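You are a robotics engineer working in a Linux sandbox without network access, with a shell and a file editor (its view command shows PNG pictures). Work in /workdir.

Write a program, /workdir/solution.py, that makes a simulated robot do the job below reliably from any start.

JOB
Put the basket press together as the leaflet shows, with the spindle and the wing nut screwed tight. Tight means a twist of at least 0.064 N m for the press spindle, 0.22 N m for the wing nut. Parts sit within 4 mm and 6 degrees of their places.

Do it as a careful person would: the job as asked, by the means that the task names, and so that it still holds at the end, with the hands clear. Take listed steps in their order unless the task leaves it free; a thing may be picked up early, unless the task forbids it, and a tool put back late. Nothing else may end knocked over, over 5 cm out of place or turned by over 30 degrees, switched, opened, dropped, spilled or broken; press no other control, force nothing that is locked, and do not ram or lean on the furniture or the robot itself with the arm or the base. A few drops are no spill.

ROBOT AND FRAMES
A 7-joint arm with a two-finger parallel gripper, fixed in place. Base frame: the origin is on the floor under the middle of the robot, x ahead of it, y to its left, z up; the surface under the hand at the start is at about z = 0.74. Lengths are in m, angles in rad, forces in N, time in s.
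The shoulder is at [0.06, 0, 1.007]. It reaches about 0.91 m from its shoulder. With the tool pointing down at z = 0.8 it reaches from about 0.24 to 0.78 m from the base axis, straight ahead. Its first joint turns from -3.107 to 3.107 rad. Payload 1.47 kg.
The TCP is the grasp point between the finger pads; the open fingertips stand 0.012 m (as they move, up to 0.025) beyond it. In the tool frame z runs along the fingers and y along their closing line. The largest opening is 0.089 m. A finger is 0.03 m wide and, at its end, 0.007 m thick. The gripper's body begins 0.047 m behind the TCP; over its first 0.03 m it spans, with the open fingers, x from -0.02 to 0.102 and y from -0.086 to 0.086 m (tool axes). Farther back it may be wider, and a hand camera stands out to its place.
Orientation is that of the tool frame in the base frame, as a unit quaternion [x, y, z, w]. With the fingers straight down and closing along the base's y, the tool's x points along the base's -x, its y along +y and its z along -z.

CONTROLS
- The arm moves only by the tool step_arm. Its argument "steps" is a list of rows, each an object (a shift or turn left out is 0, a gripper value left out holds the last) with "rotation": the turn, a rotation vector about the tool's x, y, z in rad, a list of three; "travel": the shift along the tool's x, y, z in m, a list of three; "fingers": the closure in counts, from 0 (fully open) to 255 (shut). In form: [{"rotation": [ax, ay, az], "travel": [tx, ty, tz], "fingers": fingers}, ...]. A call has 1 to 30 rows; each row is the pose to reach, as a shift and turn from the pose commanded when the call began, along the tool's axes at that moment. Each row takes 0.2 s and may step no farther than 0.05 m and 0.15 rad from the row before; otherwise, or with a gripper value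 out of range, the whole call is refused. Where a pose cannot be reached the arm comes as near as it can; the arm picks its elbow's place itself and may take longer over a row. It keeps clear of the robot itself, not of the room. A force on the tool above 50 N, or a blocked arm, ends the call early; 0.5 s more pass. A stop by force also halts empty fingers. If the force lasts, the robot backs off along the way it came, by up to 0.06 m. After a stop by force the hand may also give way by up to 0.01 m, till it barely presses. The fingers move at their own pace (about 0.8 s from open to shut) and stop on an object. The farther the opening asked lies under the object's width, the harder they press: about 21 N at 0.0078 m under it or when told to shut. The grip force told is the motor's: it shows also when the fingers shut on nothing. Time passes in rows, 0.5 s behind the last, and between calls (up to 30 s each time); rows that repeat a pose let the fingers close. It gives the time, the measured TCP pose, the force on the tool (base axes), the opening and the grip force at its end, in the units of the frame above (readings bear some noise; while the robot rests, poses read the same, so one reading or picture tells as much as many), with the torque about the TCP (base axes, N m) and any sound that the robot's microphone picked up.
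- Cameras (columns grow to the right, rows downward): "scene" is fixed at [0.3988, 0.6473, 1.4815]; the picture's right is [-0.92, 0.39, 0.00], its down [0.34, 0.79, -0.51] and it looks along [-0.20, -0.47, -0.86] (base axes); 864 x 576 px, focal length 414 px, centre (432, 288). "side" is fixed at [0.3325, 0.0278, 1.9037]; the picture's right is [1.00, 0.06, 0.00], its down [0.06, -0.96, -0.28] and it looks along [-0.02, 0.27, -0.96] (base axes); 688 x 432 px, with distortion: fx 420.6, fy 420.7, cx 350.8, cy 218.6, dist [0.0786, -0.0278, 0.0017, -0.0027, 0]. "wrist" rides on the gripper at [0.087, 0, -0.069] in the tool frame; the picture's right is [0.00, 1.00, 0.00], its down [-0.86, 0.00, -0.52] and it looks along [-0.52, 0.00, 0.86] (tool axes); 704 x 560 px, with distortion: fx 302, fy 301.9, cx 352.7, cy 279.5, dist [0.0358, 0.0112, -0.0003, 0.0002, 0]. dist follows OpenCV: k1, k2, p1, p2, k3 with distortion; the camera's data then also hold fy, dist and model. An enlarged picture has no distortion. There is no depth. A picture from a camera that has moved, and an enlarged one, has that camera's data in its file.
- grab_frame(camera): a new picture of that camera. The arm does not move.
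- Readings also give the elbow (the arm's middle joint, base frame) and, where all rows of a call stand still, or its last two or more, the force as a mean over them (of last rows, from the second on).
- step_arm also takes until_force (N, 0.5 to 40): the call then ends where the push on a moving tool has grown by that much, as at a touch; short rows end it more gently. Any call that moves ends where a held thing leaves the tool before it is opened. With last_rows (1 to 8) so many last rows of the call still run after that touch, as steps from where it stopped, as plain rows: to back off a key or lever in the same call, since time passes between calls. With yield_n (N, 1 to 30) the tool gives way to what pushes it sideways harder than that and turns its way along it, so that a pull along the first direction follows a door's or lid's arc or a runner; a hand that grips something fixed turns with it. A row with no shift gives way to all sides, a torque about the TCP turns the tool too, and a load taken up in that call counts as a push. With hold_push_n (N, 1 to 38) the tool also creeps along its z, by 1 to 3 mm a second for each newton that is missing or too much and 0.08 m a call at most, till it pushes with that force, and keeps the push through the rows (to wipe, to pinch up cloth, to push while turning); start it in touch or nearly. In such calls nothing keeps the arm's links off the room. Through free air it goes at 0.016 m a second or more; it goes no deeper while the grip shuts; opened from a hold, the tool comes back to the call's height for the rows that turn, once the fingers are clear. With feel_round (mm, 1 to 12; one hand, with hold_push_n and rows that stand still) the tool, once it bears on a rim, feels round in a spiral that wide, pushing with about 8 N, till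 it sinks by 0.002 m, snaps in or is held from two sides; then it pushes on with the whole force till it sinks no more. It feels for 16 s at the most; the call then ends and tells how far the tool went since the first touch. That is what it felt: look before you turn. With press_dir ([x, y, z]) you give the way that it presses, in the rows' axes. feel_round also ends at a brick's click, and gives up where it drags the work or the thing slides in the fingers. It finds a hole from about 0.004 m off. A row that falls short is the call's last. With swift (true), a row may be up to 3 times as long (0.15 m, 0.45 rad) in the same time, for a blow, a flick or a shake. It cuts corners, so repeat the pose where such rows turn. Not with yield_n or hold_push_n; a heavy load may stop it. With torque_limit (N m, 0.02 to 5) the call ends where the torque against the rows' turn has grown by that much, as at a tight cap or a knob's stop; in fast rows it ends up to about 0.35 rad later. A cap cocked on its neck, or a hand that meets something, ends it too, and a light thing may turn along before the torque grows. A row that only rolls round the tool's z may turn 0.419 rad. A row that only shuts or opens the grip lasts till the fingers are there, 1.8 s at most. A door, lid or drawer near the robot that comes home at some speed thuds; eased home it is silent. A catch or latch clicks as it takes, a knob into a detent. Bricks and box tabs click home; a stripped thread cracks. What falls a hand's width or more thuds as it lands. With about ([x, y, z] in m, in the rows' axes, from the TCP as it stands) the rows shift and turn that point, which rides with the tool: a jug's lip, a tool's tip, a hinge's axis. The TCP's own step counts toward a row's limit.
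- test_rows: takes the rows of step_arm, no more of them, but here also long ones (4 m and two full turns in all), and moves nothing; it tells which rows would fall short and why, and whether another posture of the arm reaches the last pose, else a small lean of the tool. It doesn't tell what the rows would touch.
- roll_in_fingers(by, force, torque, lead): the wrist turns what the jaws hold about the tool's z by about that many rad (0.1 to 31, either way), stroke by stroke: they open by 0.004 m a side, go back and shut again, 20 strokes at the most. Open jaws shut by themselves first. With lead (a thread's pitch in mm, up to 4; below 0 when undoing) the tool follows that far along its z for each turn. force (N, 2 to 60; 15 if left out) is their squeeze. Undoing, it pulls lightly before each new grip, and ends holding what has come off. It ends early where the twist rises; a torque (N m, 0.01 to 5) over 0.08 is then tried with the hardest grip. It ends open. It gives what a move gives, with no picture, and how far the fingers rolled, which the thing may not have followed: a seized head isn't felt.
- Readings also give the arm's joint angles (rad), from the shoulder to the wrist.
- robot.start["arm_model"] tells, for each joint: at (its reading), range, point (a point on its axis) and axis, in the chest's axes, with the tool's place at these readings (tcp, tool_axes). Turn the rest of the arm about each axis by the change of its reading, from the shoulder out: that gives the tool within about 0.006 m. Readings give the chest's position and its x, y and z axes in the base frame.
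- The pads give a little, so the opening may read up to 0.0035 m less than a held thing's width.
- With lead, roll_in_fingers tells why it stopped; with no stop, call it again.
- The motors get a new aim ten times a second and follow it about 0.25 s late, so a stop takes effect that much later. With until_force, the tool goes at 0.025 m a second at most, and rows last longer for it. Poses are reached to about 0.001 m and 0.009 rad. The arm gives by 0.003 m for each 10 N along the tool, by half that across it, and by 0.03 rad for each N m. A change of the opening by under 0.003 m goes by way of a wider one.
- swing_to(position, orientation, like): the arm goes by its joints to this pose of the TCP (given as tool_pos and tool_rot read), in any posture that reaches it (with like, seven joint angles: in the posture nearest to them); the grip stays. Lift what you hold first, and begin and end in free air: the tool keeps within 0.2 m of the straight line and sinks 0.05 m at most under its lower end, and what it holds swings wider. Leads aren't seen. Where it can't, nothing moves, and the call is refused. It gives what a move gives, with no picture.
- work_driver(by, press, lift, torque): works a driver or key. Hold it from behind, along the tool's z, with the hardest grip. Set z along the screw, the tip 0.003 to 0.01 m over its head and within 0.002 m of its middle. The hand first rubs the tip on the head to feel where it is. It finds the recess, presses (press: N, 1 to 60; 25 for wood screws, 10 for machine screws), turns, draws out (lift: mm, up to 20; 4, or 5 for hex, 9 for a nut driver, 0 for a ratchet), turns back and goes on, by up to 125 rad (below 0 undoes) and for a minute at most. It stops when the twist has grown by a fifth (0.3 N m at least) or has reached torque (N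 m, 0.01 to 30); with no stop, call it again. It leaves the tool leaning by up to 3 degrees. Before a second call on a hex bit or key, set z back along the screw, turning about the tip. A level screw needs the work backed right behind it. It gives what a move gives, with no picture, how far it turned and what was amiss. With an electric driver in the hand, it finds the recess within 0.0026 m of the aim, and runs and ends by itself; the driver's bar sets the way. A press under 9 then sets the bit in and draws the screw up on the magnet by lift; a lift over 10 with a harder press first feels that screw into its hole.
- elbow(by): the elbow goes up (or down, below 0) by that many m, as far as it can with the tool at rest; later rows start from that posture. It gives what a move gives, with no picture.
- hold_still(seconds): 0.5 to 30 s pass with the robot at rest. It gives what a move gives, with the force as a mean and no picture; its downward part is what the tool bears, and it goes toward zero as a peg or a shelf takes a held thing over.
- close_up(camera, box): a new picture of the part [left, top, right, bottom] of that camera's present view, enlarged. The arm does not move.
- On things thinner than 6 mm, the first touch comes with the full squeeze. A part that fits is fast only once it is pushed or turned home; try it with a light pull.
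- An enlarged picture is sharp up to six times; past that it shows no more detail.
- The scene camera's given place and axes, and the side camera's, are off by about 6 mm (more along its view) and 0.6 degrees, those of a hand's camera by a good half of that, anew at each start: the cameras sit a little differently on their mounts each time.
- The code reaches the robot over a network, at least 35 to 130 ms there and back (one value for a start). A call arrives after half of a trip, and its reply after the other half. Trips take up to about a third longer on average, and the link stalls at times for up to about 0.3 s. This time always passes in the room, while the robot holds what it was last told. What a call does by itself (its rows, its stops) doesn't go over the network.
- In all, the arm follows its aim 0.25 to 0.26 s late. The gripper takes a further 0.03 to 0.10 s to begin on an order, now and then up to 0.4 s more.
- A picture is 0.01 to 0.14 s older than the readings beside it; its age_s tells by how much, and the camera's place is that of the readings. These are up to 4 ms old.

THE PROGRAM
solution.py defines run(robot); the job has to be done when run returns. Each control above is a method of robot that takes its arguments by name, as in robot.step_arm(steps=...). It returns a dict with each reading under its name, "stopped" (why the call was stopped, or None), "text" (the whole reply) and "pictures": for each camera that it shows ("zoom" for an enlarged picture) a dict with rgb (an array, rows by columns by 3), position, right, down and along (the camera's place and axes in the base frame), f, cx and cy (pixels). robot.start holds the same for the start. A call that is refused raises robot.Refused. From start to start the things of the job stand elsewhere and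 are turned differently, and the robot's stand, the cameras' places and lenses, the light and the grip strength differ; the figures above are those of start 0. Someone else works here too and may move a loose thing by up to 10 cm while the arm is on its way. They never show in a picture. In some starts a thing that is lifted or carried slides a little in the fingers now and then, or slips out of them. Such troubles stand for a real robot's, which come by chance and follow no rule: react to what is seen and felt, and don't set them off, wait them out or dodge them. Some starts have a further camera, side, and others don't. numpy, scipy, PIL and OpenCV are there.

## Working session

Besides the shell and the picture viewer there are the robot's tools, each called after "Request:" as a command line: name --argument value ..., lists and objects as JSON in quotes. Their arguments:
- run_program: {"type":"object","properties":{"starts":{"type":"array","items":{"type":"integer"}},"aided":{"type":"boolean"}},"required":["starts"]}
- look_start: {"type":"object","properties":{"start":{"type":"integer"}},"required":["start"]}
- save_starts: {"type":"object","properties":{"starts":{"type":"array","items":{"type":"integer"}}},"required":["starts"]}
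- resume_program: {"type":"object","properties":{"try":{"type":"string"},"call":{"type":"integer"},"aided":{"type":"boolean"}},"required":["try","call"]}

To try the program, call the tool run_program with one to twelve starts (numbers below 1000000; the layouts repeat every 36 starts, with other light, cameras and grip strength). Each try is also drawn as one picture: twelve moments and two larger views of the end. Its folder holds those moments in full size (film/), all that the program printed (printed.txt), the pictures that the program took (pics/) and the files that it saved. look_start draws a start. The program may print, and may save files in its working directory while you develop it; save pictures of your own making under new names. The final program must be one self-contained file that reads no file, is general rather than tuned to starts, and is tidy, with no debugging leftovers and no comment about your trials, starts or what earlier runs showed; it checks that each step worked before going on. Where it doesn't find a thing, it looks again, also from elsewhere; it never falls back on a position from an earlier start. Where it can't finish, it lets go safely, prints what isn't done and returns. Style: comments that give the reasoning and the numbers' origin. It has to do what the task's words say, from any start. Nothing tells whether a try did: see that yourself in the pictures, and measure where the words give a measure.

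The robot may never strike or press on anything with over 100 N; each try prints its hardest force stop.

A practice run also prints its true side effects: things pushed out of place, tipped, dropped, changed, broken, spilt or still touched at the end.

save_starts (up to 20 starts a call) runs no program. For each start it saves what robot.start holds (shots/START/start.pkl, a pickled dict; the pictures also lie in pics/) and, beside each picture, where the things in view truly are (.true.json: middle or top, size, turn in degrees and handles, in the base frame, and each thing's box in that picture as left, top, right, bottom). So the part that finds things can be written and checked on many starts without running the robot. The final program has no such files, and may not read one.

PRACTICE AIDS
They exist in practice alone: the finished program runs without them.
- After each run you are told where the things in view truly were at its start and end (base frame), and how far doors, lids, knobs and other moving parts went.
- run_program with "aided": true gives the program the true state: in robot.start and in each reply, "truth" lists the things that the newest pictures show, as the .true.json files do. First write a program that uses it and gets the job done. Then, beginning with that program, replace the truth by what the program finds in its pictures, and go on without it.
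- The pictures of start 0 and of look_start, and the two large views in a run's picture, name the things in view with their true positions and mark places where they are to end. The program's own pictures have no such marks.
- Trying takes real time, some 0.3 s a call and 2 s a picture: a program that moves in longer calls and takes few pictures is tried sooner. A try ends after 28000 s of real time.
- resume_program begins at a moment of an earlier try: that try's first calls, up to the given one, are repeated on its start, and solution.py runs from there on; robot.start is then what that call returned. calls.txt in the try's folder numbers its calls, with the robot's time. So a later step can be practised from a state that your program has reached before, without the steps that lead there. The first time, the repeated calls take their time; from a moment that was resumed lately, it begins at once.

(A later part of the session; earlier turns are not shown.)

```bash
cd /workdir; cat dev/src/50_arm.py dev/src/60_plan.py
```

```text
# ---------------------------------------------------------------------------
# Moving
# ---------------------------------------------------------------------------

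LEAST_SLACK = 0.008     # a fully stretched arm is clumsy
LEAST_REACH = 0.12      # of the wrist from the first axis: nearer, the elbow is at its stop
MOST_ROLL = 2.3         # of the hand against the arm: the last joint's 3.1 rad, less what the elbow's swing takes
MOST_LEAN = 1.1


class Mishap(Exception):
    """A step went wrong; it may be tried again."""


def eased(T, pivot):
    """T, or if the arm can't reach that, T leaning outward about pivot (tool frame) till it can."""
    frame = upright(apply(T, pivot), polar(T[:3, 3])[1])
    for _ in range(100):
        if slack(T) >= LEAST_SLACK:
            break
        T = nudged(T, np.r_[0, 0, 0, 0, -0.008, 0], frame)
    return T


def straight(A, B):
    """Poses close together on the straight way from A to B."""
    step = np.r_[(inverse(A) @ B)[:3, 3], rotvec(inverse(A) @ B)]
    count = int(max(length(step[:3]) / 0.001, length(step[3:]) / 0.01)) + 1
    return [nudged(A, step * k / count, A) for k in range(1, count + 1)]


def swung(corners, pitch):
    """Poses about pitch apart on the way through these corners that the arm's joints like best."""
    path = [corners[0]]
    for a, b in zip(*(map(to_joint_like, some) for some in (corners, corners[1:]))):
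        count = int(max(length((b - a)[:3] * [1, max(a[0], b[0]), 1]), 0.25 * length((b - a)[3:])) / pitch) + 1
        path += [from_joint_like(c) for c in np.linspace(a, b, count + 1)[1:]]
    return path


class Arm:
    def __init__(self, robot):
        self.robot = robot
        self.error = np.zeros(6)       # how the camera sits on its mount
        self.bias = np.zeros(3)        # of the pose readings against the camera's place, by which all is measured
        self.pivot = np.zeros(3)       # the foot of what is held, in the tool frame
        self.read(robot.start)

    def read(self, reply):
        self.reply, self.width = reply, reply['gripper_width']
        self.told = pose(reply['tool_pos'], Rotation.from_quat(reply['tool_rot']).as_matrix())

    def call(self, control, **arguments):
        """Use a control that gives readings. Tells why the call was stopped, if it was."""
        try:
            self.read(getattr(self.robot, control)(**arguments))
        except self.robot.Refused as refusal:
            raise Mishap(str(refusal)) from refusal
        return self.reply.get('stopped')

    @property
    def pose(self):
        return shifted(self.told, self.bias)

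    def step(self, rows, **how):
        """Rows as poses in the tool frame."""
        steps = [dict(travel=row[:3, 3].tolist(), rotation=rotvec(row).tolist()) for row in rows]
        return self.call('step_arm', steps=steps, **how)

    def follow(self, path, pace=0.045, **how):
        """Go along a path of close poses, in rows as long as pace and the robot allow."""
        while path:
            path, rows = [T for A, B in zip([self.pose, *path], path) for T in straight(A, B)], [self.pose]
            while path and len(rows) <= 30:
                T = path.pop(0)
                if not path or not close(rows[-1], path[0], pace, 0.135):
                    rows.append(T)
            if self.step([inverse(rows[0]) @ T for T in rows[1:]], **how):
                return self.reply['stopped']
            if not close(rows[-1], self.pose, 0.015, 0.08):
                return 'the arm fell short'
        return None

    def line(self, *corners, pace=0.02, **how):
        path = [T for A, B in zip((self.pose, *corners), corners) for T in straight(A, B)]
        return self.follow([eased(T, self.pivot) for T in path], pace, **how)

    def lift(self, by, **how):
        return self.line(shifted(self.pose, by * UP), **how)

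    def settle(self, T):
        """A move ends 1 to 3 mm off; go after what is left."""
        for _ in range(3):
            left = inverse(self.pose) @ eased(T, self.pivot)
            if length(apply(left, self.pivot) - self.pivot) < 0.0005 and length(rotvec(left)) < 0.006:
                break
            self.line(T)

    def roll(self, angle, lead=0.0, pace=0.41, **how):
        """Turn about the tool's own z, which may go 0.419 rad a row, and advance by lead for each turn."""
        angles = np.linspace(0, angle, int(abs(angle) / pace) + 2)[1:]
        return self.step([upright(lead * one / (2 * PI) * UP, one) for one in angles], **how)

    def unwind(self):
        """Turn the last joint back to the middle of its range."""
        return self.roll(-self.reply['joint angles'][6])

    def pushing(self, force):
        """The arguments that make a move push straight down with this force."""
        return dict(hold_push_n=force, press_dir=(-self.pose[2, :3]).tolist())

    def press(self, force, **how):
        """Push straight down for a second."""
        return self.step([np.eye(4)] * 5, **self.pushing(force), **how)

    def fingers(self, width):
        counts = int(round(255 * (1 - np.clip(width / OPEN, 0, 1))))
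        self.call('step_arm', steps=[dict(fingers=counts)])

    def untangle(self, empty):
        """A wrist that is bent backward may come forward by half a turn of the forearm, and then meets its stop.

        So an empty hand is brought back to the usual posture by the joints, high above everything; a hand
        that holds something only when it has come to that.
        """
        joints = self.reply['joint angles']
        if (any if empty else all)([abs(joints[4]) > PI / 2, joints[5] < 0.2]):
            self.lift(max(0.01, 1.17 - self.pose[2, 3]))
            heading = polar(self.pose[:3, 3])[1]
            T = hand_pose(cartesian(0.5, heading, 1.2), heading)
            log('swing from', np.array(joints), np.array(self.reply['joint angles']))  #dev
            with contextlib.suppress(Mishap):          # if there is no way from here, there may be from the next place
                self.call('swing_to', position=T[:3, 3].tolist(), like=[heading, 0, 0, 1.6, 0, 1.6, 0],
                          orientation=Rotation.from_matrix(T[:3, :3]).as_quat().tolist())
            log('swung to', np.array(self.reply['joint angles']), self.reply['stopped'])  #dev

    def raise_elbow(self):
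        """The arm lets its elbow drift aside, which uses up the wrist's roll and brings the forearm low."""
        if forearm_line(self.pose)[-1, 2] - self.reply['elbow'][2] > 0.025:
            self.call('elbow', by=0.3)

    def look(self, points=None):
        """A picture of the wrist camera, enlarged round these points, or whole."""
        low, high = np.zeros(2), np.array(PICTURE, float)
        if points is not None:
            local = apply(inverse(self.pose @ MOUNT), points)
            pixels = np.clip(local[:, :2] / np.maximum(local[:, 2:], 0.02) * FOCUS + high / 2, low, high)
            size = high * np.clip(((np.ptp(pixels, axis=0) + 60) / high).max(), 0.4, 1)
            low = np.clip((pixels.min(0) + pixels.max(0) - size) / 2, 0, high - size)
            high = low + size
        reply = self.robot.close_up(camera='wrist', box=[int(edge) for edge in (*low, *high)])
        view = View(reply['pictures']['zoom'], self.width, self.error)
        self.bias = view.tool[:3, 3] - self.told[:3, 3]
        return view


# ---------------------------------------------------------------------------
# Choosing grips and ways
# ---------------------------------------------------------------------------

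# seat: the tool in the part's frame; width: of the part there; opening: of the jaws beforehand;
# skew: how the part will turn as the jaws close; cost: how much worse it is than the part's best grips.
Grip = collections.namedtuple('Grip', 'seat width opening skew cost', defaults=[np.eye(4), 0.0])
# seat: the part in the frame of base (None: the table); depth: from so far above its seat something guides it;
# short: it may be let go so far above its seat, and slides down the rest.
Goal = collections.namedtuple('Goal', 'base seat depth short', defaults=[0.0, 0.0])

LET_GO = 0.007      # by so much the jaws open to let go: more than the pads' give, less than the staves' spacing

STRIDE = 0.025      # between the poses at which a way is checked
RISES = 0, 0.015, 0.04, 0.08       # the heights at which the hand's way down to a part is checked

ALL_ROUND = np.arange(24) * PI / 12
TILTS = np.radians([0, 4, 8, 14, 20, 28, 36, 44, 52, 60])
ALL_TILTS = *TILTS, *-TILTS[1:6]       # the other way, the camera soon meets the table


def grips_at(xy, yaws, width, floor, tilts=ALL_TILTS, play=0.009, cost=0.0):
    """Grips with the pads on the part at xy, and the fingers' lowest corner at floor above its underside.

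    The pads are set by a point 11 mm behind the fingertips, so that a leaning hand too has the part
    well within them. play is the room on each side before they close.
    """
    grips = []
    for yaw, tilt in itertools.product(yaws, tilts):
        T = hand_pose((*xy, floor + 0.011 * np.cos(tilt) + 0.015 * abs(np.sin(tilt))), yaw, tilt)
        grips.append(Grip(T @ pose((0.011 - fingertip(width)) * UP), width, width + 2 * play, cost=cost))
    return grips


def wall_grips(radius, width, floor):
    """Grips across a round wall; its curve adds to the width that flat pads meet."""
    return [grip for angle in ALL_ROUND for grip in grips_at(
        radius * level(angle)[:2], [angle - PI / 2, angle + PI / 2], width + 0.015 ** 2 / (2 * radius), floor)]


def ear_grips(tilts):
    """Grips on an ear of the hoop. With the ring behind the fingers, the camera sees little of it."""
    return [grip for ear, yaw, cost in ((-1, 0, 0), (1, PI, 0), (-1, PI, 0.5), (1, 0, 0.5))
            for grip in grips_at((ear * 0.0865, 0), [yaw], 0.014, 0.002, tilts, cost=cost)]


def raising_grips(shape):
    """For a fallen part: aslant, so that the hand leans the other way once it stands; mid-way, lest it swing."""
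    ways = [(0, [0.65, 0.78, 0.9])]
    if shape.standing is STAVE:        # from this side, the long spindle would point at the camera and hide its foot
        ways.append((PI, [-0.49]))
    # The more aslant, the lower the camera is once the part stands, and the worse it judges where the foot is.
    return [grip for x in (0, -0.015) for yaw, tilts in ways for tilt in tilts
            for grip in grips_at((x, 0), [yaw], shape.width, 0.002, [tilt], play=0.007, cost=0.3 * (tilt > 0.8))]


# Each part is taken as low as the fingers may go, both where it stands and where it belongs.
GRIPS = {
    DISC: grips_at((0, 0), ALL_ROUND, 0.028, 0.005),
    # Low down, the fingers' links pass a neighbour only if they are set off from it; between two they must stay above.
    STAVE: [grip for x, floor, cost in ((0.004, 0.048, 0), (-0.004, 0.048, 0), (0, 0.069, 0.4))
            for grip in grips_at((x, 0), [0, PI], 0.012, floor, cost=cost)],
    # Beyond 20 degrees only a corner of the pads is on the ear, and the ring may droop.
    HOOP: ear_grips([tilt for tilt in ALL_TILTS if abs(tilt) < 0.4]),
    FOLLOWER: grips_at((0, 0), ALL_ROUND, 0.042, 0.054),
    SPINDLE: grips_at((0, 0), ALL_ROUND, 0.016, 0.14),
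    BLOCK: grips_at((0, 0), ALL_ROUND, 0.052, 0.003),
    WASHER: grips_at((0, 0), ALL_ROUND, 0.038, 0.002),
    # Higher up than might be: the nearer the pads are to its mouth, the more a small miss of the spindle tips it.
    NUT: grips_at((0, 0), [0, PI], 0.030, 0.012),
    **{shape: raising_grips(shape) for shape in FALLEN},
}
# Good enough to bring a part to a better place, though not to fit it.
FETCHING = {
    **{shape: [grip for x in (0, -0.02, 0.02, -0.04, 0.04)
               for grip in grips_at((x, 0), [0, PI], shape.width, 0.002, play=0.005, cost=10 * abs(x))]
       for shape in FALLEN},
    HOOP: wall_grips(0.0667, 0.003, 0.002) + ear_grips([tilt for tilt in ALL_TILTS if abs(tilt) > 0.4]),
    NUT: [grip._replace(opening=OPEN, skew=spin(skew), cost=0.1 * abs(skew))
          for grip in GRIPS[NUT] for skew in (-0.9, -0.6, -0.3, 0.3, 0.6, 0.9)],
}


def touches(point, yaw, tilts):
    """No grips, but the lower corner of the shut fingertips just above this point."""
    return [Grip(hand_pose(point + 0.002 * UP, yaw, tilt) @ pose((0.015, 0, -fingertip(0))), 0, 0) for tilt in tilts]


# For the disc's plate the hand reaches 4 cm farther than for its hub; a stave may lie too near a wall to be gripped.
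DRAGGING = {
    DISC: [grip for yaw in ALL_ROUND for grip in touches(-0.044 * level(yaw) + 0.003 * UP, yaw, TILTS[-4:])],
    **{shape: [grip for x in (0, -0.035, 0.035) for yaw in ALL_ROUND[::2]
               for grip in touches(np.array([x, 0, shape.height]), yaw, TILTS[2::2])]
       for shape in FALLEN if shape.standing is STAVE},
}


def across(width, *heights):
    return [(z * UP, level(angle), width) for z in heights for angle in ALL_ROUND[:12]]


def through(radius, height):
    return [(radius * level(angle) + height / 2 * UP, UP, height) for angle in ALL_ROUND[::2]]


# For a part that has fallen anyhow: where it can be pinched (point, direction, width), ...
PINCHES = {
    DISC: across(0.028, 0.016) + through(0.04, 0.003),
    STAVE: [(z * UP, level(angle), width) for z in (0.015, 0.035, 0.055, 0.075, 0.09)
            for angle, width in ((0, 0.022), (PI / 2, 0.012))],
    HOOP: [(0.0667 * level(angle) + 0.0075 * UP, level(angle), 0.0047) for angle in ALL_ROUND] + through(0.0675, 0.015),
    FOLLOWER: across(0.042, 0.04, 0.062) + through(0.044, 0.016),
    SPINDLE: across(0.016, 0.025, 0.06, 0.1, 0.135, 0.17),
    BLOCK: across(0.052, 0.011) + through(0.017, 0.022),
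    WASHER: across(0.038, 0.006) + through(0.012, 0.012),
    # On its side, the nut can be pinched only by that half of the hub which lies above the wings.
    NUT: across(0.030, 0.018) + [((0, y, 0.016), level(0), 0.028) for y in (-0.008, 0.008)],
}
# ... and which of its sides may face up when it is laid down.
UPS = {DISC: [UP], FOLLOWER: [UP], NUT: [UP], HOOP: [UP, -UP], BLOCK: [UP, -UP], WASHER: [UP, -UP],
       STAVE: [level(angle) for angle in ALL_ROUND[::6]], SPINDLE: [level(angle) for angle in ALL_ROUND]}


def any_grips(shape, T):
    """Grips from above for a part at T. The jaws may meet it 20 degrees askew, since they will turn it square."""
    standing = T @ shape.rest
    # How far from the pad's middle line, and how far behind the fingertips, the pinch may be.
    spots = [(0, 0.011), (0, 0.006), (0, 0.003), *itertools.product((-0.012, -0.007, 0.007, 0.012), (0.011, 0.006))]
    for (point, direction, width), side, askew in itertools.product(PINCHES[shape.standing], (1, -1), (0, 0.35)):
        x, y, z = side * standing[:3, :3] @ direction
        slope = np.arcsin(np.clip(z, -1, 1))
        if not askew <= abs(slope) < askew + 0.45:
            continue
        plumb = inverse(T) @ hand_pose(apply(standing, point), np.arctan2(y, x) + PI / 2)
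        square, met = (plumb @ pose(R=turn(0, -angle)) for angle in (slope, slope - np.sign(slope) * askew))
        # Jaws that lean sideways need more play, since they come straight down.
        for tilt, (aside, deep), play in itertools.product(ALL_TILTS, spots, (0.017, 0.009)):
            cost = askew + 15 * abs(aside) + 30 * (0.011 - deep) + 10 * (0.017 - play)
            yield Grip(square @ pose(R=turn(1, tilt)) @ pose((aside, 0, deep - fingertip(width))), width,
                       min(OPEN, width + play + 0.025 * askew), met @ inverse(square), cost)


def pose_of(goal):
    return goal.seat if goal.base is None else goal.base.pose @ goal.seat


def strain(T, rise):
    """How ill it suits the arm to work at T and up to rise above it; infinite if it can't."""
    lean, roll = PI - lean_of(T), abs(roll_of(T))
    spare = min(slack(T), slack(shifted(T, rise * UP)))
    folded = min(polar(point)[0] for point in (wrist_of(T), apply(T, -WRIST_BACK * UP)))
    if spare < LEAST_SLACK or roll > MOST_ROLL or lean > MOST_LEAN or folded < LEAST_REACH:
        return np.inf
    return (lean + 0.03 * roll ** 2 + 0.1 * ramp(-spare, -0.025, -LEAST_SLACK)
            + 0.5 * ramp(-folded, -0.18, -LEAST_REACH))


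def clearances(bench, kit, hand, T):
    """How far the hand at T and the forearm keep from the kit, and from other things."""
    hand, forearm = hand.at(T), forearm_line(T)
    return (min(kit.gap(hand), kit.distance(forearm).min() - 0.06, forearm[:, 2].min() - TABLE - 0.055),
            min(bench.room_at(hand.skin).min(), bench.room_at(forearm).min() - 0.06))


def way_to(bench, kit, hand, pivot, start, end, laden):
    """Corners of a way up, across and down: the lowest on which all keeps well clear, if need be nearer the robot."""
    # No way can keep farther from other things than its ends do.
    allowed = np.array([0, max(0, 0.035 - min(clearances(bench, kit, hand, T)[1] for T in (start, end)))])

    def clear(T, floor=TABLE):
        T = eased(T, pivot)
        return min(*(allowed + clearances(bench, kit, hand, T)), hand.lowest(T) - floor)

    best, most, lowest = None, -np.inf, max(start[2, 3], end[2, 3])
    for top, inward in itertools.product(lowest + np.arange(0, max(0.01, 1.2 - lowest), STRIDE), (0, 0.06, 0.13)):
        a, b = (to_joint_like(at_height(T, top)) for T in (start, end))
        corners = [a + share * (b - a) for share in (0, 0.15, 0.85, 1)]
        for corner in corners[1:3]:
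            corner[0] = min(corner[0], max(0.4, corner[0] - inward))
        across, least = swung([from_joint_like(corner) for corner in corners], STRIDE), np.inf
        for T in across:
            least = min(least, clear(T))
            if least < most + 0.003:
                break
        else:
            best, most = across, least
        if most > 0.018:
            break
    if laden:
        # A part carried low has not far to fall: climb only for what is in the way, a stride ahead, at 45 degrees.
        heights, top = [start[2, 3]], best[0][2, 3]
        for T in best:
            heights.append(next((z for z in np.arange(heights[-1], top, 0.01)
                                 if clear(at_height(T, z), TABLE + 0.02) > STRIDE), top))
        ahead = np.r_[heights[2:], top]
        best = [at_height(T, (ahead[k:] - STRIDE * np.arange(len(ahead) - k)).max()) for k, T in enumerate(best)]
    return [start, *best, end]


def free_spots(bench, thing, keep_off=None, rests=(np.eye(4),), short=0.0):
    """Goals on bare table for a part in one of these attitudes, as far from all else and as easy to reach as may be."""
    kit = bench.solids(thing)
    body = 0.7 * length(apply(rests[0], thing.shape.solids.skin)[:, :2]).max()     # ears and wings can be turned aside
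    cells = np.stack(np.meshgrid(MAP_X[::5], MAP_Y[::5], [TABLE], indexing='ij'), -1)[bench.table > body + 0.025, 0]
    reach = length(cells[:, :2] - SHOULDER[:2])
    room = np.minimum(kit.distance(cells + 0.01 * UP), bench.room_at(cells)) - body
    score = np.minimum(room, 0.1) - 0.5 * np.maximum(reach - 0.6, 0)
    usable = (reach > 0.33) & (reach < 0.74) & (room > 0.012)
    if keep_off:
        usable &= length(cells - keep_off.pose[:3, 3]) > 0.25       # so far back even a leaning hand passes above
    spots = []
    while len(spots) < 6 and usable.any():
        spots.append(cells[np.where(usable, score, -np.inf).argmax()])
        usable &= length(cells - spots[-1]) > 0.05
    seats = [upright(spot, yaw) @ rest for spot in spots for yaw in ALL_ROUND[::2] for rest in rests]
    return [Goal(None, seat, 0.0, short) for seat in seats if kit.gap(thing.shape.solids.at(seat)) > 0.008]


class Plan:
    """Chooses how to move a part, as things stand or as if some were not there."""

    def __init__(self, bench, thing, *absent):
        self.bench, self.thing, self.kit = bench, thing, bench.solids(thing, *absent)
        self.links, self.known = LINKS, {}

    def once(self, function, T, *more):
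        key = (function, np.round(T, 4).tobytes(), *more)
            self.known[key] = function(T, *more)

    def crowding(self, T, width):
        """How tight it is for the hand to come down to T; infinite if it would touch the kit or the table.

        Other things are known only roughly, so they make a pose dear but never rule it out.
        """
        hand, gap, room = HAND + finger_solids(round(width, 3), self.links), np.inf, np.inf
        if HAND.lowest(T) < TABLE + 0.008 or hand.lowest(T) < TABLE - 0.001:
            return np.inf
        for rise in RISES:
            gap, room = np.minimum((gap, room), clearances(self.bench, self.kit, hand, shifted(T, rise * UP)))
            if gap < 0.001:
                return np.inf
        return 0.6 * ramp(-gap, -0.012, 0) ** 2 + 3 * ramp(-room, -0.03, 0.03) ** 2

    def taking(self, start, grip):
        """The tool's pose for this grip, and its cost, which is higher if just that was tried in vain."""
        T = pose_of(start) @ grip.skew @ grip.seat
        in_vain = sum(close(T, other, 0.008, 0.2) for other in self.thing.tried)
        return T, strain(T, start.depth) + grip.cost + 0.5 * in_vain

    def best(self, start, grips, goals, suits=lambda goal: True):
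        """The grip and the goal that suit the arm best, or None if none will do. Without a start, the part is held."""
        options, places = [], [shifted(pose_of(goal), goal.short * UP) for goal in goals]
        for grip in grips:
            take, first = self.taking(start, grip) if start else (None, 0)
            if first < np.inf:
                options += [(first + self.once(strain, place @ grip.seat, goal.depth - goal.short), grip, take, k)
                            for k, (goal, place) in enumerate(zip(goals, places))]
        best, least, suited = None, np.inf, functools.lru_cache(None)(lambda k: suits(goals[k]))
        for cost, grip, take, k in sorted(options, key=lambda option: option[0]):
            if cost >= least:
                break
            if start:
                cost += self.once(self.crowding, take, grip.opening)
            if cost < least:
                cost += self.once(self.crowding, places[k] @ grip.seat, grip.width + LET_GO)
            if cost < least and suited(k):
                best, least = (grip, goals[k]), cost
        return best

    def can_take(self, place, spare=0.0):
        """Whether the part could be gripped at this place, even if it were so much farther off."""
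        shape = self.thing.shape
        place = place._replace(seat=shifted(place.seat, spare * level(polar(place.seat[:3, 3])[1])))
        return self.best(place, GRIPS[shape] + FETCHING.get(shape, []), [place])

    def holders(self):
        """The free places in the stand or the rack for a part of this kind."""
        bench, shape = self.bench, self.thing.shape
        if shape.standing is SPINDLE:
            goals = [Goal(bench.stand, upright(STAND_FLOOR * UP, yaw), STAND_TOP - STAND_FLOOR) for yaw in ALL_ROUND]
        else:
            holes = [upright((*hole, RACK_FLOOR), yaw) for hole in RACK_HOLES for yaw in (0, PI)]
            goals = [Goal(bench.rack, hole, RACK_TOP - RACK_FLOOR) for hole in holes
                     if all(apart(hole, other.seat) > 0.01 for other in bench.within(bench.rack))]
        return [goal._replace(seat=goal.seat @ inverse(shape.rest)) for goal in goals]

    def stopovers(self, keep_off=None):
        """Places where the part can be set down, to take it anew."""
        return self.holders() if self.thing.shape in (STAVE, SPINDLE) else free_spots(self.bench, self.thing, keep_off)

    def resorts(self, holders):
        """Lists of places to set the part down in any attitude, the best first.

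        These are its holders, if asked for, and then bare table, ever farther short of flat: the rest it tips by
        itself. Fingertips that stand out beyond it leave it a few millimetres to fall.
        """
        shape, R = self.thing.shape, self.thing.pose[:3, :3]
        if holders and shape in (STAVE, SPINDLE):
            yield self.holders()
        ups = sorted((R @ shape.rest[:3, :3] @ up for up in UPS[shape.standing]), key=lambda up: -up[2])[:4]
        for short in 0, 0.25, 0.5, 0.8, 1.5:           # the last lays a part that is upside down on its side
            rests = []
            for up in ups:
                T = pose(R=Rotation.from_rotvec(max(0, np.arccos(np.clip(up[2], -1, 1)) - short)
                                                * level(np.arctan2(-up[0], up[1]))).as_matrix() @ R)
                skin = apply(T, shape.solids.skin)
                rests.append(shifted(T, -np.r_[skin[:, :2].mean(0), skin[:, 2].min()]))
            yield free_spots(self.bench, self.thing, rests=rests, short=0.006 * bool(short))

    def dragging(self, start):
        """How to slide a flat part that can't be gripped where it lies to where it can, by the shortest way."""
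        shape = self.thing.shape
        if shape not in DRAGGING or self.can_take(start):
            return None
        for way in 0.03, 0.05, 0.08:
            seats = [shifted(start.seat, way * level(angle)) for angle in ALL_ROUND]
            goals = [Goal(None, seat) for seat in seats if self.bench.table_at(seat[:3, 3]) > 0.02
                     and self.kit.gap(shape.solids.at(seat)) > 0.003]
            leg = self.best(start, DRAGGING[shape], goals, lambda goal: self.can_take(goal, spare=0.02))
            if leg:
                return leg
        return None

    def first_leg(self, goals):
        """A grip and one of these goals; or, where no grip serves both ends, a place on the way to change it."""
        thing, grips = self.thing, GRIPS[self.thing.shape]
        start = Goal(thing.base, thing.seat, thing.depth)
        if thing.base is None and lean_of(thing.pose) > 0.1:
            return None
        if thing.shape in FALLEN:          # it is stood up in its holder first
            goals = self.holders()

        def helps(stop):
            return not close(pose_of(stop), thing.pose, 0.02, 0.2) and self.best(stop, grips, goals)

        return (self.best(start, grips, goals)
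                or self.best(start, grips + FETCHING.get(thing.shape, []), self.stopovers(), helps)
                or self.dragging(start))

    def last_resort(self):
        """Any grip that the part's attitude allows, and a place where it will rest so that it can be taken anew."""
        thing, start = self.thing, Goal(self.thing.base, self.thing.seat, self.thing.depth)
        own, self.links = thing.shape.solids.at(thing.pose), LINKS_AS_SEEN     # there is no room to spare now
        options = sorted(((*self.taking(start, grip), grip) for grip in any_grips(thing.shape, thing.pose)),
                         key=lambda option: option[1])

        @functools.lru_cache(None)
        def meets_only_the_pinch(k):
            T, _, grip = options[k]
            opened, shut = HAND + finger_solids(round(grip.opening, 3)), finger_solids(round(grip.width + 0.002, 3))
            return (opened.lowest(T) > TABLE + 0.0015 and own.gap(shut.at(thing.pose @ grip.seat)) > 0
                    and all(own.gap(opened.at(shifted(T, rise * UP))) > 0.001 for rise in RISES))

        for goals in self.resorts(holders=lean_of(thing.pose) < 0.6):          # else its ends may be mistaken
            best, least = None, np.inf
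            for k, (T, cost, grip) in enumerate(options):
                if cost < least and meets_only_the_pinch(k):
                    cost += self.once(self.crowding, T, grip.opening)
                    leg = cost < least and self.best(None, [grip], goals)
                    if leg:
                        best, least = leg, cost
            if best:
                return best
        return None
```

```bash
cd /workdir; cat dev/src/70_job.py
```

```text
# ---------------------------------------------------------------------------
# Handling a part
# ---------------------------------------------------------------------------

SAG = 0.015        # room under a carried part, should it slide in the fingers


class GiveUp(Exception):
    """The job can't be finished."""


def expect(stopped):
    if stopped:
        raise Mishap(stopped.split(';')[0])


def believed(T, support, sure, expected):
    """Whether a fit is to be believed. Of a thing that is just where it was expected, less need show."""
    return support > sure or support > sure - 0.15 and close(T, expected, 0.002, 0.02)


class Worker:
    """The arm at the bench: it finds, takes, carries and sets down."""

    def __init__(self, robot):
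        self.arm, self.bench = Arm(robot), Bench()
        self.held = self.grip = None
        self.goal = None               # for which the held part was taken
        self.tries = 0                 # at setting it down
        self.fitted = set()            # the parts that were seen to sit in the press

    # ----- getting about -----

    def travel(self, T):
        """Through free air to T."""
        arm, hand = self.arm, HAND + finger_solids(round(self.arm.width, 3))
        arm.untangle(empty=not self.held)
        if self.held:
            hand += self.held.shape.solids.at(self.held.seat) + self.held.shape.solids.at(
                inverse(arm.pose) @ shifted(self.held.pose, -SAG * UP))
        corners = [arm.pose, T]
        if self.bench.room is not None:
            kit = self.bench.solids(*filter(None, [self.held]))
            corners = way_to(self.bench, kit, hand, arm.pivot, arm.pose, T, laden=bool(self.held))
        log('way', *[round(T[2, 3], 2) for T in corners[::3]]) if self.held else None  #dev
        expect(arm.follow([eased(one, arm.pivot) for one in swung(corners, 0.004)], 0.03 if self.held else 0.045))

    def view_from(self, point, roll, tilt, distance, around=0.13):
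        """A picture with this point in its middle."""
        bench, T = self.bench, hand_pose(point, polar(point)[1] + roll, tilt)
        for farther in np.arange(0, 0.2, 0.02):
            T = shifted(T, point - apply(T @ MOUNT, (distance + farther) * UP))
            if bench.room is None or min(clearances(bench, bench.solids(), HAND + finger_solids(OPEN), T)) > 0.02:
                break
        self.travel(T)
        return self.arm.look(apply(pose(point), around * DRUM * [1, 1, 0.23]))

    def overview(self, distance, heading, z=1.24):
        """A picture straight down from high above everything."""
        self.travel(hand_pose(cartesian(distance, heading, z - 0.1), heading, 0.52))
        return self.arm.look()

    def look_at(self, *things):
        """A picture from where the hand is, enlarged round these things."""
        return self.arm.look(np.vstack([thing.shape.solids.at(thing.pose).skin for thing in things if thing]))

    # ----- keeping track -----

    def track(self, thing, view):
        """Bring the pose of a thing on the table up to date. Tells whether the view shows it."""
        T, support = self.bench.fit(thing, thing.pose, [view], 0.005)
        log('track', thing.name, support, 1000 * (T - thing.pose)[:2, 3], wrap(yaw_of(T) - yaw_of(thing.pose)))  #dev
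        seen = believed(T, support, thing.shape.sure, thing.pose)
        if seen:
            thing.put(T)
        return seen

    def look_closely(self, thing, point):
        """Look for a part that lies anyhow, from three sides of this point on the table."""
        distance, heading = polar(point)
        beyond = max(0, distance - 0.75)       # where the hand can't go
        middle = cartesian(distance - beyond, heading, TABLE + 0.05)
        views = [self.view_from(middle, roll, 0.2, 0.3, 0.16 + beyond) for roll in (2.0, 0.0, -2.0)]
        return self.bench.spot(thing, views, point)

    def search_for(self, thing, fallen):
        """Look for a thing that isn't where it was: from above there, from farther round, then at what has its colour.

        One that may have fallen is believed only when it has been seen closely.
        """
        bench, last, views = self.bench, thing.middle, []
        distance, heading = polar(last)
        if not self.held:
            self.arm.fingers(OPEN)             # shut, they cover the middle of the picture
        if fallen and self.look_closely(thing, last):
            return True
        for nearer, aside in [(0, 0), (0.1, 0.3), (0.1, -0.3), (0.25, 0.7), (0.25, -0.7)]:
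            views.append(self.overview(np.clip(distance - nearer, 0.35, 0.66), heading + aside))
            # In one view, a stave that stands looks much like one that lies.
            if len(views) > (thing in bench.staves) and bench.spot(thing, views[-2:]):
                if not fallen or self.look_closely(thing, thing.middle):
                    return True
        points = bench.patches(thing, views, last)[int(fallen):5] if thing.shape in GRIPS else []
        return any(self.look_closely(thing, point) for point in points)

    def find(self, thing, fallen=False):
        if not self.search_for(thing, fallen):
            raise GiveUp(f'the {thing.name} is nowhere to be seen')
        if thing.shape is FALLEN_SPINDLE:      # the wing nut finds its thread only from the tapered end
            ends = apply(thing.pose, np.outer([0.5, -0.5], [SPINDLE_LENGTH, 0, 0]))
            thing.put(by_taper(thing.pose, [self.view_from(end, 0.0, 0.5, 0.18, 0.02) for end in ends]))
        log('found', thing.name, thing.pose[:3, 3], yaw_of(thing.pose), round(thing.shape.height, 3), 'lean', np.degrees(lean_of(thing.pose)))  #dev

    def in_hand(self, view):
        """Bring the seat of the held part up to date. Tells whether the view shows it."""
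        thing = self.held
        if thing.shape is SPINDLE and abs(thing.seat[2, 2]) < 0.85:
            # Held aslant, its upper end is out of sight and a slide looks like a swing; so its way down is only felt.
            return not self.dropped()
        T, support = self.bench.fit_held(thing, view, self.top_of(thing) - self.tips())
        d = inverse(view.tool) @ T @ inverse(thing.seat)  #dev
        log('in hand', thing.name, support, 1000 * d[:3, 3], np.degrees(rotvec(d)), 1000 * self.arm.width)  #dev
        seen = believed(T, support, SURE, view.tool @ thing.seat)
        if seen:
            thing.put(inverse(view.tool) @ T, self.arm)
            self.arm.pivot = thing.seat[:3, 3]
        return seen

    def measure(self, thing, views, turns=0.0):
        """Where these views show a part that was set down, and its support."""
        self.track(thing.base, views[-1])
        T, support = self.bench.fit_seated(thing, views, turns)
        log('measure', thing.name, support, 1000 * (T - thing.pose)[:3, 3], np.degrees(rotvec(T @ inverse(thing.pose))))  #dev
        return T, support

    def seated(self, thing, doubt=0.1):
        """Whether a part sits where it was put, by less than the task allows. If not, find out where it is.

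        One view alone has to give more than the usual support, by doubt.
        """
        shape, sure = thing.shape, SURE_IN_PAN.get(thing.shape, SURE)
        views, best, most = [], thing.pose, 0
        for roll in (None, 1.0, -1.0):
            views.append(self.view_from(thing.middle, roll, 0.1, 0.26) if roll else self.look_at(thing, thing.base))
            T, support = self.measure(thing, views[-2:])
            if support > most:
                best, most = T, support
            # Two views judge the height better than one, but mustn't overrule it with a much poorer fit.
            if support > max(sure + doubt * (not roll), most - 0.08) and close(T, thing.pose, 0.0035, 0.08):
                return True
            log('NOT SEATED')  #dev
        if support_of(shape, best, edges_in(views, shape, best, self.bench.solids(thing))) > sure:
            thing.put(inverse(thing.base.pose) @ best, thing.base, thing.depth)
        elif believed(T, support, sure, thing.pose):
            return True
        else:
            self.find(thing, fallen=True)
        return False

    # ----- taking -----

    def passing(self, thing, grip):
        """From how far above this grip the fingers pass the part's top."""
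        tips = finger_solids(round(grip.opening, 3)).lowest(thing.pose @ grip.skew @ grip.seat)
        return thing.shape.solids.at(thing.pose).skin[:, 2].max() + 0.006 - tips

    def take(self, thing, grip):
        """Go to a part, see that it is still there, and grip it."""
        arm, whole, planned = self.arm, thing.base or thing, thing.pose
        T = planned @ grip.skew @ grip.seat
        arm.fingers(grip.opening)
        self.travel(shifted(T, max(0.07, self.passing(thing, grip) + 0.03) * UP))
        if not self.track(whole, arm.look()):
            self.find(whole)
        elif close(planned, thing.pose, 0.008, 0.3):
            return self.grasp(thing, grip)
        raise Mishap(f'the {whole.name} has moved')

    def grasp(self, thing, grip):
        arm, T = self.arm, thing.pose @ grip.skew @ grip.seat
        expect(arm.line(shifted(T, self.passing(thing, grip) * UP), T, until_force=6))
        arm.settle(T)
        arm.fingers(grip.width - 0.012)        # 8 mm under the width gives the full squeeze
        log('gripped', 1000 * arm.width, 1000 * (arm.pose - T)[:3, 3], arm.reply['wrist_force'], arm.reply['grip_force'])  #dev
        if not -0.0035 < arm.width - grip.width < 0.002:
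            arm.fingers(grip.opening)
            raise Mishap(f'the fingers missed the {thing.name}')

    def drag(self, thing, goal):
        """The fingertips hold on a part a little better than the table does, so under a firm push it goes with them."""
        arm = self.arm
        arm.press(12)
        arm.line(shifted(arm.pose, (goal.seat - thing.pose)[:3, 3]), pace=0.004, **arm.pushing(12))
        log('dragged', arm.reply['stopped'], arm.reply['wrist_force'], arm.pose[:3, 3])  #dev
        thing.put(goal.seat)
        self.withdraw(thing)
        self.find(thing)

    def pick(self, thing, grip, goal):
        arm, depth = self.arm, thing.depth
        log('take', thing.name, thing.pose[:3, 3], 'pick', to_joint_like(thing.pose @ grip.skew @ grip.seat), 'place', to_joint_like(pose_of(goal) @ grip.seat), goal.base and goal.base.name)  #dev
        thing.tried.append(thing.pose @ grip.skew @ grip.seat)
        self.take(thing, grip)
        thing.tried.clear()
        self.fitted.discard(thing)
        if not grip.width:
            return self.drag(thing, goal)
        seat = inverse(arm.pose) @ thing.pose @ grip.skew
        seat[1, 3] = inverse(grip.seat)[1, 3]          # the jaws have centred it
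        if goal.base:                                  # a fallen part that is to be stood up now counts as standing
            rest, thing.shape = thing.shape.rest, thing.shape.standing
            seat, grip = seat @ rest, grip._replace(seat=inverse(rest) @ grip.seat)
            goal = goal._replace(seat=goal.seat @ rest)
        thing.put(seat, arm)
        self.held, self.grip, self.goal, self.tries, arm.pivot = thing, grip, goal, 0, seat[:3, 3]
        expect(arm.lift(depth + 0.012, pace=0.008))

    def pick_for(self, thing, goals):
        """Pick a part up for one of these goals; or, if other parts stand in the hand's way, one of those."""
        bench = self.bench
        if len(thing.tried) > 1 and thing.base not in (bench.rack, bench.stand):
            self.find(thing, fallen=True)

        def nearest(things):
            others = (other for other in things if other is not thing)
            return sorted(others, key=lambda other: length(other.middle - thing.middle))

        movable = nearest(other for other in bench.things if other.base is None and other.shape in GRIPS)[:3]
        if thing in bench.staves:              # for one that fell into the basket, others may have to come out again
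            movable = nearest(movable + [stave for stave in bench.staves if stave in self.fitted])
        for anyhow, count in itertools.product((False, True), range(len(movable) + 1)):
            plan = Plan(bench, thing, *movable[:count])
            leg = plan.last_resort() if anyhow else plan.first_leg(goals)
            if leg and count:
                plan = Plan(bench, movable[count - 1])
                leg = plan.first_leg(plan.stopovers(keep_off=thing))
            if leg:
                return self.pick(plan.thing, *leg)
        raise GiveUp(f"the {thing.name} stands where the hand can't take it")

    # ----- setting down -----

    def top_of(self, base):
        return max(thing.shape.solids.at(thing.pose).skin[:, 2].max() for thing in [base, *self.bench.within(base)])

    def tips(self):
        """The height of the fingers' lowest corner."""
        return finger_solids(round(self.arm.width, 3)).lowest(self.arm.pose)

    def hold_at(self, goal, rise):
        """The tool's pose that has the held part so far above its goal."""
        return shifted(pose_of(goal), rise * UP) @ inverse(self.held.seat)

    def goal_for(self, goals):
        """The best of these goals for the part as it sits in the fingers, or else a place to change the grip."""
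        plan, grips = Plan(self.bench, self.held), [self.grip._replace(seat=inverse(self.held.seat), skew=np.eye(4))]
        goals = goals if self.goal.base is self.bench.pan else [self.goal]
        for places in itertools.chain([goals], plan.resorts(self.goal.base is not None)):
            leg = plan.best(None, grips, places)
            if leg:
                return leg[1]
        raise GiveUp(f"the {self.held.name} sits in the fingers so that it can't be set down")

    def aim(self, goals):
        """Bring the held part over one of these goals, and see both in one picture.

        A part that goes on sliding or swinging in the fingers is put aside instead, to be taken anew.
        """
        slides = 0
        for _ in range(5):
            goal = self.goal_for(goals if slides < 2 else [])
            base, seat, planned = goal.base, self.held.seat, self.hold_at(goal, 0)
            top = TABLE + 0.02 if base is None else self.top_of(base)
            self.travel(self.hold_at(goal, top + 0.02 + SAG - pose_of(goal)[2, 3]))
            view = self.look_at(self.held, base)
            if not self.in_hand(view) and (base or self.dropped()):
                raise Mishap(f"the {self.held.name} doesn't sit in the fingers as it was taken")
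            slides += not close(seat, self.held.seat, 0.006, 0.05)
            if base and not self.track(base, view):
                self.find(base)
            elif close(planned, self.hold_at(goal, 0), 0.006, 0.05) or slides > 1 and not base:
                return goal
        raise Mishap(f"the {self.held.name} and its place don't keep still")

    def above(self, goal):
        """How far the held part is above the height at which it may be let go."""
        return self.held.pose[2, 3] - pose_of(goal)[2, 3] - goal.short

    def steer(self):
        """The nut's round hub swings freely between the pads, so on the spindle it leans to where the hand is off.

        Take that back and go on down. Tells whether it was needed.
        """
        arm, nut = self.arm, self.held
        if not self.in_hand(self.look_at(nut)):
            raise Mishap(f"the {nut.name} doesn't sit in the fingers as it was taken")
        if lean_of(nut.pose) < 0.06:
            return False
        lever = self.tips() + PINCH - nut.pose[2, 3]
        log('steer', np.degrees(lean_of(nut.pose)), 1000 * lever)  #dev
        T = shifted(arm.pose, 0.002 * UP - lever * nut.pose[:3, 2] * [1, 1, 0])
        arm.settle(T)
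        arm.line(shifted(T, -0.015 * UP), pace=0.004, until_force=5)
        return True

    def lower(self, goal, feel):
        """Set the held part into its seat; with feel, it is moved about on the rim till it sinks in."""
        arm = self.arm
        mouth = self.hold_at(goal, goal.depth + 0.004)
        expect(arm.line(mouth, until_force=6))
        arm.settle(mouth)
        mark('mouth', self, goal)  #dev
        # On till it bears, even if it has slid less in the fingers than it seemed to.
        slid = max(0, (self.hold_at(goal, 0) - pose_of(goal) @ self.grip.seat)[2, 3])
        arm.line(self.hold_at(goal, goal.short - 0.002 if goal.short else -0.004 - slid), pace=0.004, until_force=5)
        log('lowered', bool(arm.reply['stopped']), 1000 * self.above(goal), 1000 * (self.held.pose - pose_of(goal))[:2, 3], arm.reply['wrist_force'])  #dev
        for _ in range(8):
            if self.dropped():
                raise Mishap(f'the {self.held.name} has left the fingers')
            if self.held.shape is NUT and self.steer():
                continue
            left = self.above(goal)
            if left < 0.003 or goal.short and left < 0.02:
                return
            # It binds, as the hand is stiff and a little off. Let the hand give way sideways, or open the way by feel.
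            arm.press(8, **(dict(feel_round=4) if feel else dict(yield_n=2)))
            log('pushed', arm.reply['stopped'], 1000 * self.above(goal), 1000 * (self.held.pose - pose_of(goal))[:2, 3], arm.reply['wrist_force'])  #dev
            if left - self.above(goal) < 0.002:
                break
        # It may be down all the same, having slid in the fingers; and if it is well guided, it will go on by itself.
        self.in_hand(arm.look())
        if self.above(goal) > max(0.006, goal.depth - 0.045) or lean_of(self.held.pose) > 0.15:
            raise Mishap(f"the {self.held.name} doesn't go down")

    def let_go(self, goal):
        self.arm.fingers(self.grip.width + LET_GO)
        self.held.put(goal.seat, goal.base, goal.depth)
        self.held, self.arm.pivot = None, np.zeros(3)

    def withdraw(self, thing, by=0.03):
        """Up, till the fingertips are so far above this thing."""
        expect(self.arm.lift(max(0.005, self.top_of(thing) + by - self.tips()), pace=0.012))

    def set_down(self, goals):
        """Put the held part in one of these goals, or else aside. Tells whether it is now in the press."""
        thing = self.held
        self.tries += 1
        goal = self.aim(goals if self.tries <= 3 else [])
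        if goal.base:
            self.lower(goal, feel=self.tries == 3)
        else:
            self.arm.line(self.hold_at(goal, -0.008), pace=0.004, until_force=5)
        left = max(0, self.above(goal))
        self.let_go(goal)
        self.withdraw(thing, 0.03 + left)
        seated = goal.base and self.seated(thing)
        if not goal.base:
            self.find(thing, fallen=lean_of(goal.seat) > 0.1)
        self.arm.raise_elbow()
        return seated and goal.base is self.bench.pan

    def fit(self, thing, goals):
        """Bring a part to one of these goals, or at least a stage nearer. Tells whether it is there."""
        if any(thing.base is goal.base and np.allclose(thing.seat, goal.seat) for goal in goals):
            there = self.seated(thing, doubt=1)        # it was let go or lost right above its place
        else:
            if not self.held:
                self.pick_for(thing, goals)
            there = self.held and self.set_down(goals if self.held is thing else [])
        if there:
            self.fitted.add(thing)
        return there

    # ----- mishaps -----

    def dropped(self):
        """Whether the jaws have shut as far as they were told to, so that nothing is between them."""
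        return self.held and self.arm.width < max(0, self.grip.width - 0.012) + 0.0015

    def recover(self):
        """After a mishap, get the hand clear and find out how things stand."""
        arm, goal, lost = self.arm, self.goal, self.dropped() and self.held
        mark('mishap', self)  #dev
        self.arm.robot.grab_frame(camera='scene')  #dev
        arm.look()  #dev
        if lost:
            if goal.base is self.bench.pan and apart(lost.pose, pose_of(goal)) < 0.015:
                lost.put(goal.seat, goal.base, goal.depth)
            else:
                lost.put(upright((*lost.pose[:2, 3], TABLE), yaw_of(lost.pose)))
            self.held, arm.pivot = None, np.zeros(3)
        elif not self.held and arm.reply['grip_force'] > 3:
            arm.fingers(arm.width + LET_GO)
        arm.lift(0.03, pace=0.008)
        arm.raise_elbow()
        if lost and not lost.base:
            self.find(lost, fallen=True)

    def persist(self, name, step):
        """Repeat a step till it tells that it is done."""
        mishaps, shaken = 0, False
        for _ in range(30):
            try:
                if shaken:
                    self.recover()
                    shaken = False
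                mark('step ' + name, self) if self.bench.room is not None else None  #dev
                if step():
                    return
            except Mishap as mishap:
                print(f'{name}: {mishap}')
                log('MISHAP', name, mishap, 1000 * self.arm.width, self.arm.pose[:3, 3], self.arm.reply['wrist_force'])  #dev
                mishaps, shaken = mishaps + 1, True
                if mishaps == 10:
                    break
        raise GiveUp(f'too many mishaps with {name}')

    def leave(self):
        """Put down what is held, in a free place if that can be done and else where the hand is, and get clear."""
        arm = self.arm
        for _ in range(2):
            with contextlib.suppress(GiveUp, Mishap):
                if self.held and not self.dropped():
                    self.set_down([])
        with contextlib.suppress(Mishap):
            if self.held and not self.dropped():
                arm.lift(TABLE - arm.pose[2, 3], until_force=4)
            arm.fingers(arm.width + 2 * LET_GO)
            arm.lift(0.1, pace=0.012)
```

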